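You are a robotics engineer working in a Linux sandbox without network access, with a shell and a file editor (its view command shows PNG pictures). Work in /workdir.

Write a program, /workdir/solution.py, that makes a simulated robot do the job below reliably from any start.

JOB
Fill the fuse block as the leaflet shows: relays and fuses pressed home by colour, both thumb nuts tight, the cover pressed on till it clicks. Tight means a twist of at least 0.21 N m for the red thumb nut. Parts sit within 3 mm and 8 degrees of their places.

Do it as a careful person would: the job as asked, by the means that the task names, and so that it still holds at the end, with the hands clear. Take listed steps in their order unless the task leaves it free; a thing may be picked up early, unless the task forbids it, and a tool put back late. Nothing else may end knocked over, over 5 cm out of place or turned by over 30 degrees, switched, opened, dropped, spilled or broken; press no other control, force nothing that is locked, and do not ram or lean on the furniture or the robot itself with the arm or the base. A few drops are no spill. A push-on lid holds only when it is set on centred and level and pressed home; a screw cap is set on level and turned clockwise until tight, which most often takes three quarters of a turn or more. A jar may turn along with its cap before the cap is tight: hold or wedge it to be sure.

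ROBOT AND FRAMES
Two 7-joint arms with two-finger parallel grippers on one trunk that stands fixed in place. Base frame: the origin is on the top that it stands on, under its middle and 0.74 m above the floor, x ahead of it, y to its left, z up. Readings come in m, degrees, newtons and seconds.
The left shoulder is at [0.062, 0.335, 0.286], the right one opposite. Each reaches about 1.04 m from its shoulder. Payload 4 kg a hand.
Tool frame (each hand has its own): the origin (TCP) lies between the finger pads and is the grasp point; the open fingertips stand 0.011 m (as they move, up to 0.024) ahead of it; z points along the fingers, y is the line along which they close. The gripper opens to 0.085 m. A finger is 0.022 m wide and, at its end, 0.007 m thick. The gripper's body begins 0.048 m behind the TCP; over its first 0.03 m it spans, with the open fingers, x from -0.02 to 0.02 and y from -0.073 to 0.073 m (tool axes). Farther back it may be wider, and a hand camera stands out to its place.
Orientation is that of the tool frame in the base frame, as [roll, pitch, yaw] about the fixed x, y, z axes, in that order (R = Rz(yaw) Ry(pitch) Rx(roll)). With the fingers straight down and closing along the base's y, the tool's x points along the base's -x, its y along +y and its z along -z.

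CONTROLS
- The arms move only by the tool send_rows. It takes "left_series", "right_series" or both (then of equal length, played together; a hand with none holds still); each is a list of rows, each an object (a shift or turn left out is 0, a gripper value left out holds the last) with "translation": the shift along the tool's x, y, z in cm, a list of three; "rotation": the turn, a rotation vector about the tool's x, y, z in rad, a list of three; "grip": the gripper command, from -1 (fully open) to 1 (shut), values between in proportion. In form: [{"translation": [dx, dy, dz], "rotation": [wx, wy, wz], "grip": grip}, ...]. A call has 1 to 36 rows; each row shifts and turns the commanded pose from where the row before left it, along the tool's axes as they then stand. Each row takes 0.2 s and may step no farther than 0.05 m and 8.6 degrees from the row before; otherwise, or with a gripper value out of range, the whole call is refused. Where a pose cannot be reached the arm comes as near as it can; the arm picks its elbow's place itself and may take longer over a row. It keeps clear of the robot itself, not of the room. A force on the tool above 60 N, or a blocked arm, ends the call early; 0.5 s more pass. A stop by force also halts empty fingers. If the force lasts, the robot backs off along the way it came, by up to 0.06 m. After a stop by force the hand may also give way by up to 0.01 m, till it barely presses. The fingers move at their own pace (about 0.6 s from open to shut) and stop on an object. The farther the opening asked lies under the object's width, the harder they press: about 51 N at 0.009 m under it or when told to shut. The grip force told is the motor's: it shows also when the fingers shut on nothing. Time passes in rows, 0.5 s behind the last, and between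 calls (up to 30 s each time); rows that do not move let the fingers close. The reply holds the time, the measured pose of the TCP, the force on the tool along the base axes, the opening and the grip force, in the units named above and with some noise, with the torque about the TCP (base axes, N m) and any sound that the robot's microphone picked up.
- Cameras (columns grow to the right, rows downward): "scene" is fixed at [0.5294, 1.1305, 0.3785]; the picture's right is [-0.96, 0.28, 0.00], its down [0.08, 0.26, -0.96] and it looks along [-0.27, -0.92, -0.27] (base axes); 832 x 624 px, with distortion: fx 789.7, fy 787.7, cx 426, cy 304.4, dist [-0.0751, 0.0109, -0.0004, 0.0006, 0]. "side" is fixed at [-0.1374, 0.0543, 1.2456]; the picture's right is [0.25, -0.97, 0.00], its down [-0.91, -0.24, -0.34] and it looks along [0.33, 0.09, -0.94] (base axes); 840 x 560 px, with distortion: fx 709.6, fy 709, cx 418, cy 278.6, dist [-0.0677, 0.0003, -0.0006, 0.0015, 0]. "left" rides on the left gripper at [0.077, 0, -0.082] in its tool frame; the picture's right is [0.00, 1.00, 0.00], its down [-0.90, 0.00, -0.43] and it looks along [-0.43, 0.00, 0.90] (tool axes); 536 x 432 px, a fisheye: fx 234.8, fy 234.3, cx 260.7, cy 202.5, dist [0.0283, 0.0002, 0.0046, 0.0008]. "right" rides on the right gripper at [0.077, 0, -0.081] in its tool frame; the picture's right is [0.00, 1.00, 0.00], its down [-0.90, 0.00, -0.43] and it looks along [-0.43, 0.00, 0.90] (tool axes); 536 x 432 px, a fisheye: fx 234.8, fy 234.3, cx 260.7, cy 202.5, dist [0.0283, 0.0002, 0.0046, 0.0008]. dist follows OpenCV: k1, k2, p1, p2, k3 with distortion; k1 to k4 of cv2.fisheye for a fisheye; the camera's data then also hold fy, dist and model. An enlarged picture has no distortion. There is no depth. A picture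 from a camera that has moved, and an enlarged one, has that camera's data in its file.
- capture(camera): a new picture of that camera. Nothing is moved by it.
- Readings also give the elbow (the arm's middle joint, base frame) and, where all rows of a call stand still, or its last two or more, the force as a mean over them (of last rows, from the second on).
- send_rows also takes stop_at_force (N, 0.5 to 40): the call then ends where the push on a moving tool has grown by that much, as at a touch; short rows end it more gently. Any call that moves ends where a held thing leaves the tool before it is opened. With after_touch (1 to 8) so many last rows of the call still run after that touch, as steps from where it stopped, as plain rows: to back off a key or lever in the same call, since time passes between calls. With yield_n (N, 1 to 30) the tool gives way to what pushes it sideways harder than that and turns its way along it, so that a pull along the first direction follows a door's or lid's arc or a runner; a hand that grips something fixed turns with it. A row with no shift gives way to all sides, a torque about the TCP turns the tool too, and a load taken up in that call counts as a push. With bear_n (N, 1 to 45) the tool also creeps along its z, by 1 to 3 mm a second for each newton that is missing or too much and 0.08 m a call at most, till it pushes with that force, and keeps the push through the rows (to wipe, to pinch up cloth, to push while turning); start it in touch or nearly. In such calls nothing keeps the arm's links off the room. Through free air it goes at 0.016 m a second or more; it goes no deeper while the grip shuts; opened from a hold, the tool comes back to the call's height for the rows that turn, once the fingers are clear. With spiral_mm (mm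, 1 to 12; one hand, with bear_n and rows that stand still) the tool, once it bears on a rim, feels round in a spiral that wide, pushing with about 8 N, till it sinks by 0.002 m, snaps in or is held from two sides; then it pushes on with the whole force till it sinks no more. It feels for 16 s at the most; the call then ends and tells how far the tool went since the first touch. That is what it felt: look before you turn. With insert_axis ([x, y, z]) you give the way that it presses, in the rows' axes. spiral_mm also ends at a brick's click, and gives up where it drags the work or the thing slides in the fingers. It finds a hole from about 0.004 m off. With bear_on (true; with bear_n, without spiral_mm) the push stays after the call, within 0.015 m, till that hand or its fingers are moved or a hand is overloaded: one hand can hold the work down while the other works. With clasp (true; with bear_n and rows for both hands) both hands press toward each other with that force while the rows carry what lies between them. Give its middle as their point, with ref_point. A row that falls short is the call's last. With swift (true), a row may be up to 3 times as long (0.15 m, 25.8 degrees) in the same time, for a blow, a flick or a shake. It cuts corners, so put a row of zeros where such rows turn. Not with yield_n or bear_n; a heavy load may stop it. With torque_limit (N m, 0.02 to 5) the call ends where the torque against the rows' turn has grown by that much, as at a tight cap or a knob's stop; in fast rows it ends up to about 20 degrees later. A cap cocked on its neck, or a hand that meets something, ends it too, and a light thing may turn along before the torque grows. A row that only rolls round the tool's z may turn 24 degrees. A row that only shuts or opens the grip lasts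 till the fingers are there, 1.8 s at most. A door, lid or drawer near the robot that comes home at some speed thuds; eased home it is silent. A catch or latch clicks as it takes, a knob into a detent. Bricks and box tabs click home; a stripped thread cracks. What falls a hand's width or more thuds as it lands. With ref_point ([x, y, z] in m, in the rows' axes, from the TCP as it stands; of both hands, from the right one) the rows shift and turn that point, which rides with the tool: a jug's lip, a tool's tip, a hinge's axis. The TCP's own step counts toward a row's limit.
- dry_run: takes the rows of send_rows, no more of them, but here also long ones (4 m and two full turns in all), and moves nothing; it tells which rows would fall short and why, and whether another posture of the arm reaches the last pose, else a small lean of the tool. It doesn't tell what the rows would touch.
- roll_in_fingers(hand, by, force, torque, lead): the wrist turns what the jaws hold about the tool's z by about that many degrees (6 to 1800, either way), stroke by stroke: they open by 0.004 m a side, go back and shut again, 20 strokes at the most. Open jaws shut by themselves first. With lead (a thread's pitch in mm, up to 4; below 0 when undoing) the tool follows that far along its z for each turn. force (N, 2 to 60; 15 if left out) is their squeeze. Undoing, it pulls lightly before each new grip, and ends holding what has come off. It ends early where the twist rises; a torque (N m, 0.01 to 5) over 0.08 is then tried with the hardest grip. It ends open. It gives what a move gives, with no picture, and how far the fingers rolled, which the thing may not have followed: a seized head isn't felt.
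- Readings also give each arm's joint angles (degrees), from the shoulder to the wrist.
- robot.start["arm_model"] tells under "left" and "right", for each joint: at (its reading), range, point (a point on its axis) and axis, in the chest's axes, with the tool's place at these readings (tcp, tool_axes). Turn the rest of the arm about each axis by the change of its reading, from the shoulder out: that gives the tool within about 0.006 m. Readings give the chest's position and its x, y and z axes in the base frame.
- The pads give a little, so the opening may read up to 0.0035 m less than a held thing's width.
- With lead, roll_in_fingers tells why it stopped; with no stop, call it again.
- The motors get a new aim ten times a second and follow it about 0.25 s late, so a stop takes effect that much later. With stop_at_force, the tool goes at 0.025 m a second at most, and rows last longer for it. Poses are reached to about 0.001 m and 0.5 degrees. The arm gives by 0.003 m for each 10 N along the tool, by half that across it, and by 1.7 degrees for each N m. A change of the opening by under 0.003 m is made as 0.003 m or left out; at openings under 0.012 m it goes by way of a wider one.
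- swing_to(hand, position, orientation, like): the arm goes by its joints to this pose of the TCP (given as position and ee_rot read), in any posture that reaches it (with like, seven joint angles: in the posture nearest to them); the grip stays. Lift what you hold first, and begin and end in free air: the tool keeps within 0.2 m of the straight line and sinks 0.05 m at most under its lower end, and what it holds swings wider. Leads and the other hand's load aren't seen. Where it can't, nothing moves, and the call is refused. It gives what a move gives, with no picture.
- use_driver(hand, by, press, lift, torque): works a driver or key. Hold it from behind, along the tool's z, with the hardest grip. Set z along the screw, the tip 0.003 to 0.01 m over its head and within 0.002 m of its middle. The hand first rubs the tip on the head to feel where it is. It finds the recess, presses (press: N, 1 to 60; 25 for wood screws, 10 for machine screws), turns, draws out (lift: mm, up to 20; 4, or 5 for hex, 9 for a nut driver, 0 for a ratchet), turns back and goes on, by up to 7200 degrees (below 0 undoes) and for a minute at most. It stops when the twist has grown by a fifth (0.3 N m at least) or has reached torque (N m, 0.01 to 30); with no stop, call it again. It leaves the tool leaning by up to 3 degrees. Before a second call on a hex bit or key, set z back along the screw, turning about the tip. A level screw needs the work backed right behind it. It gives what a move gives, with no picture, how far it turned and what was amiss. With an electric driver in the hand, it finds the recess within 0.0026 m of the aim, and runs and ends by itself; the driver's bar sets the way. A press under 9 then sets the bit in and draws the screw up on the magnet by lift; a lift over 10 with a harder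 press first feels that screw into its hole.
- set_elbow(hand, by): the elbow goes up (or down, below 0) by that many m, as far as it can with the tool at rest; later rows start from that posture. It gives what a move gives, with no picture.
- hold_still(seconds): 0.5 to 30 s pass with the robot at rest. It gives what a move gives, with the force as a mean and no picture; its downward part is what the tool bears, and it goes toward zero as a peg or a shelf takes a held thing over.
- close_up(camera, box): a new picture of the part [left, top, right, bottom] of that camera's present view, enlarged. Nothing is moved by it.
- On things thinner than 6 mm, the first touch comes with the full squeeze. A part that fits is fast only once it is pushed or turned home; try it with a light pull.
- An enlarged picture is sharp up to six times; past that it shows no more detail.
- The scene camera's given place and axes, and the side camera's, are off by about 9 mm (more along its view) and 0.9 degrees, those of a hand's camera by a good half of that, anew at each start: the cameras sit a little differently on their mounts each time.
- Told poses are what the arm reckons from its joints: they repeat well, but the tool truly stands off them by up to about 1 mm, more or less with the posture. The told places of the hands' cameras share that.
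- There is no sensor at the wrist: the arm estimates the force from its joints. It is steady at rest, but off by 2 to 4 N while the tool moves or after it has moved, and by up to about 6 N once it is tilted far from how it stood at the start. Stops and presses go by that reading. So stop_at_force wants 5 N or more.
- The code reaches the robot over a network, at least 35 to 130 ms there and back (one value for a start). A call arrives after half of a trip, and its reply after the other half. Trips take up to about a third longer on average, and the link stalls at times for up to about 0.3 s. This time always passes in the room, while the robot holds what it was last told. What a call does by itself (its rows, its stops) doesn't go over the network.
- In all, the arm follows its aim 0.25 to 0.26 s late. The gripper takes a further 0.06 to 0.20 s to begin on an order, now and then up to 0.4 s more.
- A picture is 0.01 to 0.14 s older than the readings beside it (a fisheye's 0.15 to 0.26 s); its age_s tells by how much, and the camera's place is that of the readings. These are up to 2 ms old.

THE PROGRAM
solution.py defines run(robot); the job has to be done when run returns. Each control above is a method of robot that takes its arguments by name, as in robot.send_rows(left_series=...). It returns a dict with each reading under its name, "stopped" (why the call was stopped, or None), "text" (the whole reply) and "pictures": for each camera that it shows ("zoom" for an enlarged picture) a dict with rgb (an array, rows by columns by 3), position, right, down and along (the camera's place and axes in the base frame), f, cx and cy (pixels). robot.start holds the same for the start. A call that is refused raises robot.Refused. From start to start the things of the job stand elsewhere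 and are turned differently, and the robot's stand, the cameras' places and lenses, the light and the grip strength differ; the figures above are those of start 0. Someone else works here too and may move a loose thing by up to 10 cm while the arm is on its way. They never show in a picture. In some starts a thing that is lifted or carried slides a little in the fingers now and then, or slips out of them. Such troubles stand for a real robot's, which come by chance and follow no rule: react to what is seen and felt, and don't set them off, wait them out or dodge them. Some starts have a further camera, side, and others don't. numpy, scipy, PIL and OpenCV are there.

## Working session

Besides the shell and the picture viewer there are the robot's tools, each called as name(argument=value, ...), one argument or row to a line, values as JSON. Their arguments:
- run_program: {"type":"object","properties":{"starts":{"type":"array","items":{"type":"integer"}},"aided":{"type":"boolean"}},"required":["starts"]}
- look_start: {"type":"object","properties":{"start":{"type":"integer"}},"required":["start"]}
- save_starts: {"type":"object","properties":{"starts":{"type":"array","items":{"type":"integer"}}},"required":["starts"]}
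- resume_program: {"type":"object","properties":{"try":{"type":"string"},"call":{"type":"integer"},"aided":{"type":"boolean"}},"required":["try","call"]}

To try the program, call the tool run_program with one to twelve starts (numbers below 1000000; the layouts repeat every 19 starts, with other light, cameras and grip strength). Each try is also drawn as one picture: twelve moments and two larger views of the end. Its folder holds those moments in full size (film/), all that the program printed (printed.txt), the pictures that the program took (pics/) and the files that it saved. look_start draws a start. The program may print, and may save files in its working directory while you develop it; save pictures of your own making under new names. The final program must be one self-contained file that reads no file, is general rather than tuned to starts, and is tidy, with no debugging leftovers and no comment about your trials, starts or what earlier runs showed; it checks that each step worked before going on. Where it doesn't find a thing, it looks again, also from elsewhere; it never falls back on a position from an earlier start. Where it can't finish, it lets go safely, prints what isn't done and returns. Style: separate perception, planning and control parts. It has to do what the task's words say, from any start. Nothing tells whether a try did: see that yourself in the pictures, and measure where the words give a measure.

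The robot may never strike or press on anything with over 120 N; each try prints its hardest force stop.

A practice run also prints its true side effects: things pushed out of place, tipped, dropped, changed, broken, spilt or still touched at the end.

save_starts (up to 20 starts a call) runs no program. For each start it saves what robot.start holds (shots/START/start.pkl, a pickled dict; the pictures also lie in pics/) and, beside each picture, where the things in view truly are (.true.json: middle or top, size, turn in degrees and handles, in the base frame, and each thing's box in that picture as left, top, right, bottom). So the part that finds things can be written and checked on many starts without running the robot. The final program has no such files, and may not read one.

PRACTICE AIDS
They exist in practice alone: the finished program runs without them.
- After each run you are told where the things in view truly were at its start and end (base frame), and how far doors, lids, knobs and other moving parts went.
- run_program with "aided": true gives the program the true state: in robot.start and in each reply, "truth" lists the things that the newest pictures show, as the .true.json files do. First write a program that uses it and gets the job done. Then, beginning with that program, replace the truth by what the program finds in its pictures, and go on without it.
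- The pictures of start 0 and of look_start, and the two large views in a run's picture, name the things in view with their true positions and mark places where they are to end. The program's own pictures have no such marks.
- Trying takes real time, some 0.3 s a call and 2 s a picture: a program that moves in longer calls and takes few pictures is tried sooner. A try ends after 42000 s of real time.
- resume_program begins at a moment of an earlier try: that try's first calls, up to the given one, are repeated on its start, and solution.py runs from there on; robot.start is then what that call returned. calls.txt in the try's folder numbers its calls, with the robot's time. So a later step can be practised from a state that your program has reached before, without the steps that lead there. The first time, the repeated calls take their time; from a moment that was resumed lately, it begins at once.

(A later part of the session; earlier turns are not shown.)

View /tmp/v.png

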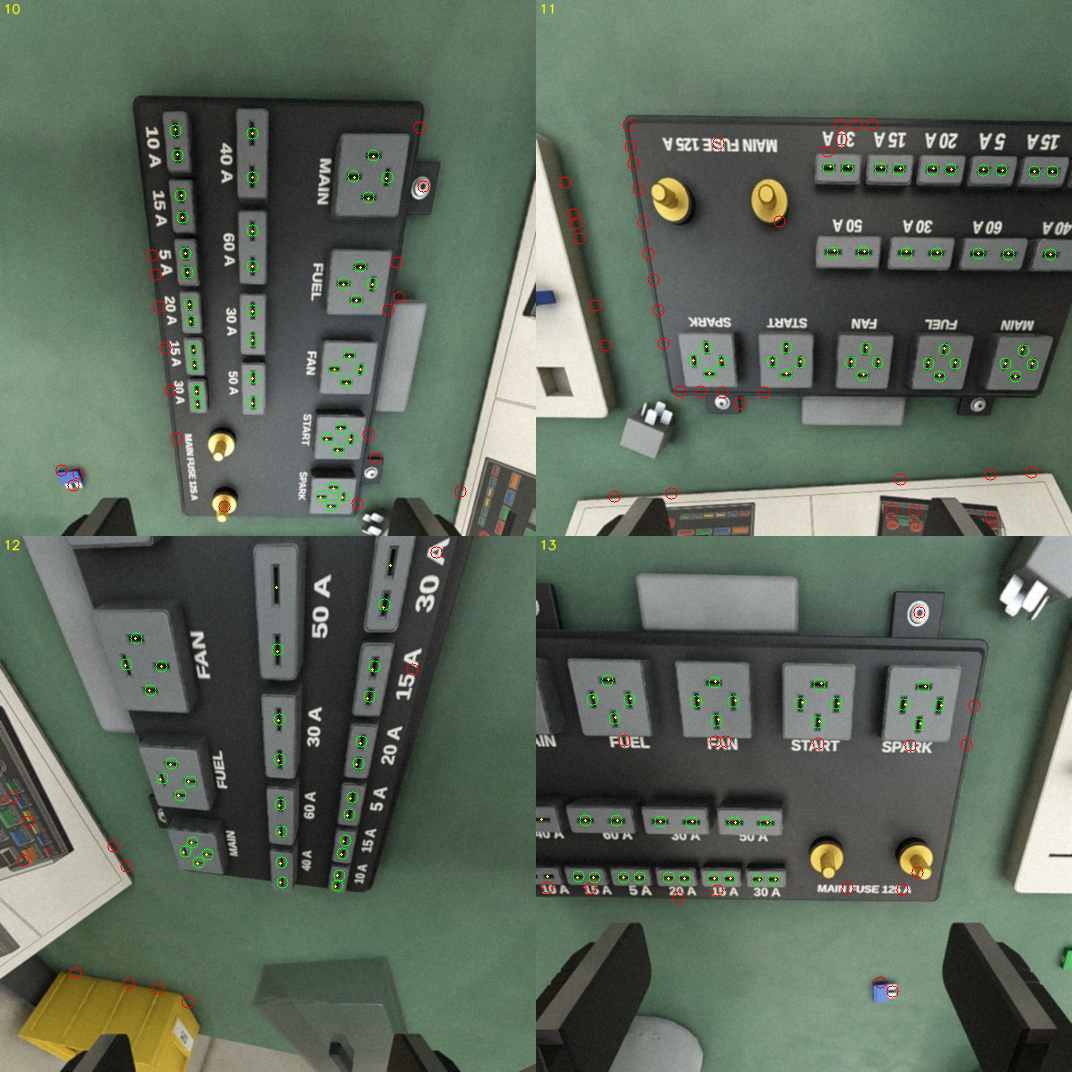

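```bash
cd /workdir && wc -l src/*.py && cat src/70_survey.py
```

```text
    32 src/00_head.py
    67 src/10_frames.py
   262 src/20_things.py
    23 src/22_hand.py
    92 src/30_view.py
   143 src/32_fit.py
   137 src/34_overview.py
    87 src/36_slots.py
   331 src/38_parts.py
    49 src/39_scene.py
   102 src/40_kin.py
   138 src/42_route.py
   419 src/44_grips.py
   189 src/60_control.py
   211 src/70_survey.py
   215 src/72_handling.py
   180 src/74_fitting.py
    72 src/80_job.py
  2749 total
# ======================================================================================
# Control: moving about and looking
# ======================================================================================

class Mover:
    """Takes the arms to their stances, and the idle one out of the way."""

    def __init__(self, arms, scene):
        self.arms, self.router = arms, Router(scene)

    def go(self, goal, alone=True):
        """Swing to a stance; the other arm makes way where it has to, unless it has to stay."""
        if goal is None:
            raise Setback('a pose is out of reach')
        if goal.travel < 0.5 or self.travel(goal, 5 if alone else 40):
            return
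        for making_way in ([goal.arm.partner], [goal.arm, goal.arm.partner]) if alone else ():
            for arm in making_way:
                self.park(arm)
            if self.travel(goal, 40):
                return
        goal.arm.barred.append(goal.joints)
        raise Setback(f'the {goal.arm.side} arm finds no free way')

    def travel(self, goal, detours):
        """Tells whether the arm got to its goal, by one of the first so many ways."""
        for refusals in range(1 + detours // 15):
            route = next(itertools.islice(self.router.routes(goal, detours), refusals, None), None)
            if route is None:
                break
            with contextlib.suppress(Refusal):
                for leg in route:
                    goal.arm.swing(leg)
                return True
        return False

    def park(self, arm):
        if arm.home.travel > 10:
            self.travel(arm.home, 40)

    def look(self, target, distance, width, arms=None, cost=None):
        """A close view of the target by one of the arms whose hands are empty."""
        arms = arms or [arm for arm in self.arms if not arm.load]
        for option in itertools.islice(self.router.viewpoints(arms, target, distance, cost), 4):
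            try:
                self.go(option)
            except Setback:
                continue
            option.arm.settle()
            return option.arm.close_view(target, width)
        raise Setback(f'no camera gets a view of {np.round(target, 2)}')


class Surveyor:
    """Keeps the scene up to date by looking."""
    TILE = 0.19
    UNSEEN = (Shape([box(900, 2200, 0, 230, 600)], 50), UPRIGHT)    # all that may stand on the bench

    def __init__(self, arms, scene, mover):
        self.arms, self.scene, self.mover = arms, scene, mover
        self.feet = list(scene.fixtures)
        self.distances = itertools.cycle((0.35, 0.42, 0.3))
        self.wide_views = {}    # each arm's newest ones
        self.in_doubt = False   # whether the tray may have been moved

    def begin(self):
        """Find the block, how each camera sits on its hand, and then all else."""
        scene = self.scene
        scene.fixtures, scene.loose = [*self.feet, self.UNSEEN], []
        views = self.overview()
        for block, _ in spot_block(views):
            self.map_out(views, block)
            if self.calibrate():
                self.map_out(views, scene.block)
                self.find_tray(views)
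                self.find_cover(views)
                small_parts_known = lambda: all(kind is COVER for kind, _ in scene.lacking())
                return self.search(between(scene.tray, scene.block, 0.25)[:3, 3], small_parts_known)
        raise Setback('the fuse block is not to be seen')

    def overview(self):
        """Wide views of the whole bench through the open jaws, each time from a little elsewhere."""
        ahead = next(self.distances)
        for arm in self.arms[::-1]:
            self.wide_views[arm] = own = []
            arm.grip(arm.WIDE_OPEN)
            for side in (0.6, 0.36, 0.12):
                self.mover.go(stance(arm, downward([ahead, side * arm.outward, 0.42], 0)))
                arm.settle()
                own.append(arm.wide_view())
            arm.gains = white_balance(own)
            for view in own:
                view.gains = arm.gains
        return [view for own in self.wide_views.values() for view in own]

    def map_out(self, views, block):
        """Place the bench and the large things on it, given where the block is."""
        scene = self.scene
        scene.bench, scene.fixtures, scene.block, scene.tray = Overhead(views, 0.0), list(self.feet), block, None
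        scene.tray = spot_tray(views, scene.bodies())[0][0]
        scene.fixtures.append((LEAFLET, spot_leaflet(views, scene.bodies())[0][0]))
        scene.fixtures += [(WALL, spot_wall(scene.bench)), *spot_clutter(views, scene.bodies())]

    def calibrate(self):
        """Learn from the block's slots just where it is and how the cameras sit; tells whether they were there."""
        cameras = list(itertools.takewhile(bool, map(self.sight_slots, self.arms)))
        poses = len(cameras) == len(self.arms) and calibrate(cameras, self.scene.block)
        if poses:
            for arm, (mount, block) in zip(self.arms, poses):
                arm.mount, arm.block = mount, block
                for view in self.wide_views[arm]:
                    view.camera = view.tool @ mount
            self.scene.block = between(*(arm.block for arm in self.arms), 0.5)
        return bool(poses)

    def sight_slots(self, arm):
        """Four views of the block from different sides, with their slots; None if these are not there."""
        sightings, tools = [], []
        for along in itertools.cycle((-0.06, 0.035)):
            target = carry(self.scene.block, [along, -0.045, SLOT_LEVEL])
            view = self.mover.look(target, 0.21, 0.25, [arm], unlike(tools))
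            slots, pixels = match_slots(view, self.scene.block, 60 * MM, 7)
            tools.append(view.tool)
            if len(slots) >= 18:
                sightings.append((view, slots, pixels))
            if len(sightings) == 4:
                return sightings
            if len(tools) - len(sightings) > 2:
                return None

    def locate(self, shape, pose, width):
        """A large thing's pose from a close look at where it seems to be, and that view; or no pose."""
        view = self.mover.look(carry(pose, shape.middle), 0.3, width)
        pose = fit_pose(shape, pose, [view], (10, 10, 0.3, 0.2, 0.2, 5), reaches=(10, 6, 3, 2, 1))
        return pose if agreement(shape, pose, [view]).quality > 0.55 else None, view

    def find_tray(self, views):
        self.scene.tray = None
        candidates = spot_tray(views, self.scene.bodies(loose=False))
        for self.scene.tray, _ in candidates:
            pose, view = self.locate(TRAY, self.scene.tray, 0.33)
            if pose is not None:
                self.scene.tray = pose
                return self.take_in(view)
        self.scene.tray = candidates[0][0]

    def find_cover(self, views):
        self.scene.loose = [part for part in self.scene.loose if part.kind is not COVER]
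        for guess, _ in spot_cover(views, self.scene.bodies(loose=False)):
            pose, view = self.locate(COVER.shape, guess, 0.36)
            if pose is not None:
                return self.scene.loose.append(Part(COVER, 'black', pose, 1.0, [view]))

    def check_tray(self):
        """Look whether the tray still stands where it did; if not, find it and its parts anew."""
        last = self.scene.tray
        pose, _ = self.locate(TRAY, last, 0.33)
        if pose is None or gap_between(pose, last)[0] > 4 * MM:
            self.scene.loose = [part for part in self.scene.loose if room([part.body], [(TRAY, last)]) > 2 * MM]
            self.find_tray(self.overview())

    def find(self, seat, near):
        """Tells whether a part for the seat is known, after looking for any of its sort that have gone missing."""
        def all_known():
            return not self.scene.lacking()[seat.kind, seat.colour]

        if self.in_doubt or not all_known():
            self.in_doubt = False
            self.check_tray()
        if seat.kind is not COVER:
            self.search(near, all_known, thorough=seat.colour in NEUTRAL)
        elif not all_known():
            self.find_cover(self.overview())
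        return bool(self.scene.loose_for(seat))

    def look_again(self, part):
        """Check on a loose part from another side than it was last seen from."""
        cost = unlike([view.tool for view in part.views])
        self.take_in(self.mover.look(part.middle, 0.2, max(0.15, 3 * part.kind.shape.radius), cost=cost), part)

    def take_in(self, view, wanted=None, thorough=False):
        """Drop the parts that a close view shows to be gone, check the colours of the others and add the new ones."""
        scene = self.scene
        scene.loose = [part for part in scene.loose if refit(part, view, scene, part is wanted) is not False]
        finder = PartFinder(view, scene, [*scene.loose, *scene.fitted.values()])
        for part in scene.loose:
            if view in part.views and part.kind is not COVER:
                part.colour = finder.palette.colour_of(part) or part.colour
        scene.loose += finder.search(thorough)

    def search(self, centre, enough, thorough=False):
        """Look the bench over, outwards from a point and in ever wider rounds, until enough is found.

        A thorough search minds black and grey things on the block from the first round on.
        """
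        looked = []
        for radius, offset in itertools.product((0.42, 0.8), (0, 0.5)):
            grid = centre[:2] + self.TILE * (np.argwhere(np.ones((9, 9))) - 4 + offset)
            tiles = [tile for tile in np.maximum(grid[grid[:, 0] > -0.07], [0.08, -np.inf])
                     if np.linalg.norm(tile - centre[:2]) < radius and self.scene.bench.near(tile) and tuple(tile) not in looked]
            last = centre[:2]
            while tiles and not enough():
                last = tiles.pop(np.argmin([np.linalg.norm(tile - last) + np.linalg.norm(tile - centre[:2]) for tile in tiles]))
                looked.append(tuple(last))
                with contextlib.suppress(Setback):
                    self.take_in(self.mover.look(np.r_[last, 0.01], 0.35, 0.26), thorough=thorough or offset > 0)


def unlike(tools):
    """A cost for views with the hand turned as it was before."""
    return lambda pose, sight: sum(12 * max(0, 1 - gap_between(pose, tool)[1] / 80) for tool in tools)
```

```bash
cd /workdir && cat src/36_slots.py src/34_overview.py
```

```text
# ======================================================================================
# Perception: the block's slots, which tell where it is and how each camera sits
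# ======================================================================================

SLOT_LEVEL = 46 * MM


def find_slots(view):
    """The pixels of small dark spots on an even ground."""
    per_mm = view.scale(view.on_level(view.size / 2, SLOT_LEVEL)) * MM
    grey = cv2.GaussianBlur(view.rgb.mean(2, dtype=np.float32), (0, 0), 0.7)
    wide, narrow = round_kernel(2.1 * per_mm), round_kernel(1.0 * per_mm)
    span = len(wide)
    darkness = 1 - grey / np.maximum(cv2.morphologyEx(grey, cv2.MORPH_CLOSE, wide), 1)
    count, labels, boxes, _ = cv2.connectedComponentsWithStats(np.uint8(darkness > 0.3))
    found = []
    for label in range(1, count):
        left, top, width, height, area = boxes[label]
        if not 3 < area / per_mm ** 2 < 45 or not view.holds(np.array([[left, top], [left + width, top + height]]), span).all():
            continue
        window = np.s_[top - span:top + height + span, left - span:left + width + span]
        spot = np.uint8(labels[window] == label)
        ground = grey[window][cv2.dilate(spot, wide) > cv2.dilate(spot, narrow)]
        if len(ground) and np.percentile(ground, 10) > 0.7 * np.median(ground) > 35:
            moments = cv2.moments(spot * (darkness[window] - 0.25))
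            found.append([moments['m10'] / moments['m00'] + left - span, moments['m01'] / moments['m00'] + top - span])
    return np.reshape(found, (-1, 2))


def match_slots(view, block, reach, swivel=0):
    """Pair the slots in a view with the block's: their numbers in SLOTS and their pixels.

    The block may be off by that reach and by that many degrees; in that case the camera's height is unsure too.
    """
    pixels = find_slots(view)
    best = np.zeros(0, int), np.zeros((0, 2))
    if not len(pixels):
        return best
    seen = carry(invert(block), np.array([view.on_level(pixels, height) for height in SLOTS[:, 2]]))[..., :2]
    centre = SLOTS.mean(0)
    for angle, zoom in itertools.product(np.arange(-swivel, swivel + 1), np.arange(0.86, 1.15, 0.02) if swivel else (1,)):
        offsets = seen - (zoom * carry(turn('z', angle), SLOTS - centre) + centre)[:, None, :2]
        slots, spots = np.nonzero(np.linalg.norm(offsets, axis=2) < reach)
        if len(slots):
            offsets = offsets[slots, spots]
            group = max(cKDTree(offsets).query_ball_point(offsets, 2 * MM), key=len)
            if len(group) > len(best[0]):
                best = slots[group], pixels[spots[group]]
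    return best


def calibrate(cameras, block):
    """For each camera its mount and the block's pose, from its views with their matched slots.

    The arms may put the block in slightly different places, but they agree on its heading.
    """
    spread = np.r_[[6 * MM] * 3, np.radians([0.7] * 3), [30 * MM] * 2]

    def poses(guess):
        return [(NOMINAL_MOUNT @ twist(motion[:6]), block @ shift(*motion[6:]) @ turn('z', 10 * guess[0]))
                for motion in guess[1:].reshape(-1, 8) * spread]

    def misfits(guess):
        errors = [guess]
        for (mount, pose), sightings in zip(poses(guess), cameras):
            for view, slots, pixels in sightings:
                view.camera, points = view.tool @ mount, carry(pose, SLOTS[slots])
                errors.append((view.project(points) - pixels).ravel() / view.scale(points.mean(0)) / (0.4 * MM))
        return np.concatenate(errors)

    guess = least_squares(misfits, np.zeros(1 + 8 * len(cameras)), loss='soft_l1').x
    return poses(guess) if np.median(np.abs(misfits(guess))) < 1.2 else None


def local_block(view, block, near, blockers):
    """The block's pose as the slots near a point give it in this view, or None. Half hidden ones don't count."""
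    slots, pixels = match_slots(view, block, 3 * MM)
    points = carry(block, SLOTS[slots])
    whole = ~hidden(points, view.eye, [*blockers, *view.hands], 4 * MM)
    points, pixels = points[whole], pixels[whole]
    if len(points) < 2:
        return None
    offsets = np.array([view.on_level(pixel, point[2]) for pixel, point in zip(pixels, points)]) - points
    sights = unit(points - view.eye)
    offsets -= sights * (offsets * sights).sum(1, keepdims=True)    # one view does not tell how far away they are
    weights = 1 / (np.linalg.norm(points - near, axis=1) + 20 * MM) ** 2
    return frame(np.average(offsets, 0, weights) * [1, 1, 0]) @ block
# ======================================================================================
# Perception: the large things, from an overview of the bench
# ======================================================================================

def greenness(rgb):
    return (rgb[..., 1] - rgb[..., 0]) / (rgb[..., 1] + rgb[..., 0] + 20.0)


def white_balance(views):
    """The gains that make the large white things in a camera's wide views a pale cream."""
    pixels = np.vstack([view.rgb[:view.size[1] // 2].reshape(-1, 3) for view in views])
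    pixels = pixels[pixels.max(1) < 252]
    white = np.median(pixels[pixels.min(1) >= np.percentile(pixels.min(1), 95)], 0)
    gains = np.array([1.0, 0.985, 0.94]) / white
    return gains / gains.mean()


class Overhead:
    """Wide views laid flat onto one level, as a map: rows along x, columns along y."""
    STEP = 2.5 * MM
    CORNER = np.array([-0.15, -1.1])

    def __init__(self, views, height, known=()):
        grid = np.stack(np.mgrid[:400, :880], -1) * self.STEP + self.CORNER
        points = np.dstack([grid, np.full(grid.shape[:2], height)])
        self.rgb, best = np.zeros((*grid.shape[:2], 3), np.float32), np.full(grid.shape[:2], 0.6)
        for view in views:
            pixels, steepness = view.project(points), unit(view.eye - points)[..., 2]
            across, down = np.moveaxis((pixels - view.centre) / view.focal, -1, 0)
            past_fingers = (down < 0.13) | ((np.abs(across) < 0.27) & (down < 0.45))
            clear = view.holds(pixels) & past_fingers & (np.hypot(across, down) < 1.0) & (steepness > 0.6)
            colours = pick_pixels(view.colours, pixels)
            bench = clear & (greenness(colours) > 0.04)
            take = clear & (steepness > best)
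            if bench.sum() > 1000:
                self.rgb[take], best[take] = colours[take] * 110 / np.median(colours[bench]), steepness[take]
        self.seen = best > 0.6
        self.hue, self.saturation, self.value = np.moveaxis(cv2.cvtColor(self.rgb, cv2.COLOR_RGB2HSV), -1, 0)
        self.green = greenness(self.rgb) > 0.04
        spots = cv2.findNonZero(cv2.erode(np.uint8(self.green & (self.value > 70)), np.ones((9, 9))))
        self.bench = cv2.fillConvexPoly(np.zeros(best.shape, np.uint8), cv2.convexHull(spots), 1) > 0
        self.dark = np.clip((125 - self.value) / 50, 0, 1) * (self.bench & ~self.green)
        self.white = np.clip((self.rgb.min(2) - 120) / 20, 0, 1) * (self.bench & ~self.green)
        self.open = self.bench & (self.clearances(known) > 25 * MM)

    def place(self, cells):
        return np.asarray(cells) * self.STEP + self.CORNER

    def cells(self, points):
        return (np.asarray(points)[..., :2] - self.CORNER) / self.STEP

    def near(self, point, reach=0.05):
        """Whether some of the bench lies within reach of a point."""
        low, high = np.maximum(self.cells([point - reach, point + reach]), 0).astype(int)
        return self.bench[low[0]:high[0], low[1]:high[1]].any()

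    def clearances(self, bodies, bench_edge=False):
        """For each cell, how far it is from the nearest body as seen from above, or else from the bench's edge."""
        covered = np.uint8(~self.bench & bench_edge)
        for shape, pose in bodies:
            outline = cv2.convexHull(np.int32(self.cells(carry(pose, shape.corners))[:, ::-1]))
            cv2.fillConvexPoly(covered, outline, 1)
        return cv2.distanceTransform(1 - covered, cv2.DIST_L2, 3) * self.STEP

    def matches(self, image, layers, count=3, headings=range(0, 360, 3)):
        """The level poses on the open bench at which a pattern fits the image best, with their scores.

        The pattern is painted in layers; each is a weight for the image's mean over it and
        a list of rectangles (width, depth, x, y in mm).
        """
        reach = max(np.hypot(w / 2 + abs(x), d / 2 + abs(y)) for _, layer in layers for w, d, x, y in layer)
        half = int(reach * MM / self.STEP)
        offsets = np.stack(np.mgrid[-half:half + 1, -half:half + 1], -1) * self.STEP / MM
        best, turned = np.zeros(image.shape), np.zeros(image.shape)
        for heading in headings:
            local, painted = offsets @ turn('z', heading)[:2, :2], np.full(offsets.shape[:2], -1)
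            for number, (_, layer) in enumerate(layers):
                for width, depth, x, y in layer:
                    painted[(np.abs(local[..., 0] - x) <= width / 2) & (np.abs(local[..., 1] - y) <= depth / 2)] = number
            pattern = sum(weight * (painted == number) / np.sum(painted == number)
                          for number, (weight, _) in enumerate(layers))
            score = cv2.filter2D(np.float32(image), -1, np.float32(pattern)) * self.open
            turned[score > best], best = heading, np.maximum(best, score)
        found = []
        for _ in range(count):
            row, column = np.unravel_index(best.argmax(), best.shape)
            found.append((shift(*self.place((row, column))) @ turn('z', turned[row, column]), best[row, column]))
            cv2.circle(best, (int(column), int(row)), 16, 0, -1)
        return found


def spot_block(views):
    """Roughly where the block may be, the likeliest pose first."""
    overhead = Overhead(views, 40 * MM)
    sockets = [(*SOCKETS[seat.kind][0], *seat.pose[:2, 3] / MM) for seat in SEATS if seat.kind in SOCKETS]
    return overhead.matches(overhead.dark, [(-0.4, [(295, 180, 0, -45)]), (1, [(262, 148, 0, -45)]), (-0.3, sockets)])


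def spot_tray(views, known):
    overhead = Overhead(views, TRAY_TOP, known)
    pockets = [(22, 22, x, 58) for x in range(-96, 97, 48)]
    return overhead.matches(overhead.white, [(-0.8, [(280, 192, 0, 0)]), (1, [(255, 167, 0, 0)]), (-0.2, pockets)])


def spot_cover(views, known):
    """Candidates for the smoked cover: a dark handle on a dull patch of bench."""
    overhead = Overhead(views, 70 * MM, known)
    dull = np.clip(1 - greenness(overhead.rgb) / np.median(greenness(overhead.rgb)[overhead.green]), 0, 1)
    shade = (np.log(110 / np.clip(overhead.value, 30, 110)) + 0.5 * dull) * (overhead.seen & overhead.open)
    layers = [(0.5, [(250, 135, 0, 0)]), (-1, [(100, 45, 0, 0)]), (1, [(70, 13, 0, 0)])]
    return overhead.matches(shade, layers, 5, range(0, 180, 3))


def spot_leaflet(views, known):
    overhead = Overhead(views, 0.0, known)
    layers = [(-1, [(470, 35, 0, -2.5)]), (1, [(430, 15, 0, 7.5)])]
    return overhead.matches(overhead.white, layers, 3, range(-150, -30, 2))


def spot_wall(overhead):
    """The wall is taken to rise where the bench is last seen."""
    far_edge = [np.flatnonzero(column).max() for column in overhead.bench.T if column.any()]
    return shift(overhead.place((np.percentile(far_edge, 75), 0))[0])


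def spot_clutter(views, known):
    """Bodies for the large, brightly coloured things that have no part in the job."""
    overhead = Overhead(views, 60 * MM, known)
    coloured = np.uint8((overhead.saturation > 0.6) & (overhead.value > 70) & ~overhead.green)
    bodies = []
    for outline in cv2.findContours(coloured, cv2.RETR_EXTERNAL, cv2.CHAIN_APPROX_SIMPLE)[0]:
        centre, size, angle = cv2.minAreaRect(np.ascontiguousarray(outline[:, 0, ::-1]))
        width, depth = np.array(size) * overhead.STEP / MM
        if cv2.contourArea(outline) * overhead.STEP ** 2 > (36 * MM) ** 2 and min(width, depth) > 50:
            shape = Shape([box(width + 10, depth + 10, 0, min(max(width, depth), 140))], 10)
            bodies.append((shape, shift(*overhead.place(centre)) @ turn('z', angle)))
    return bodies
```

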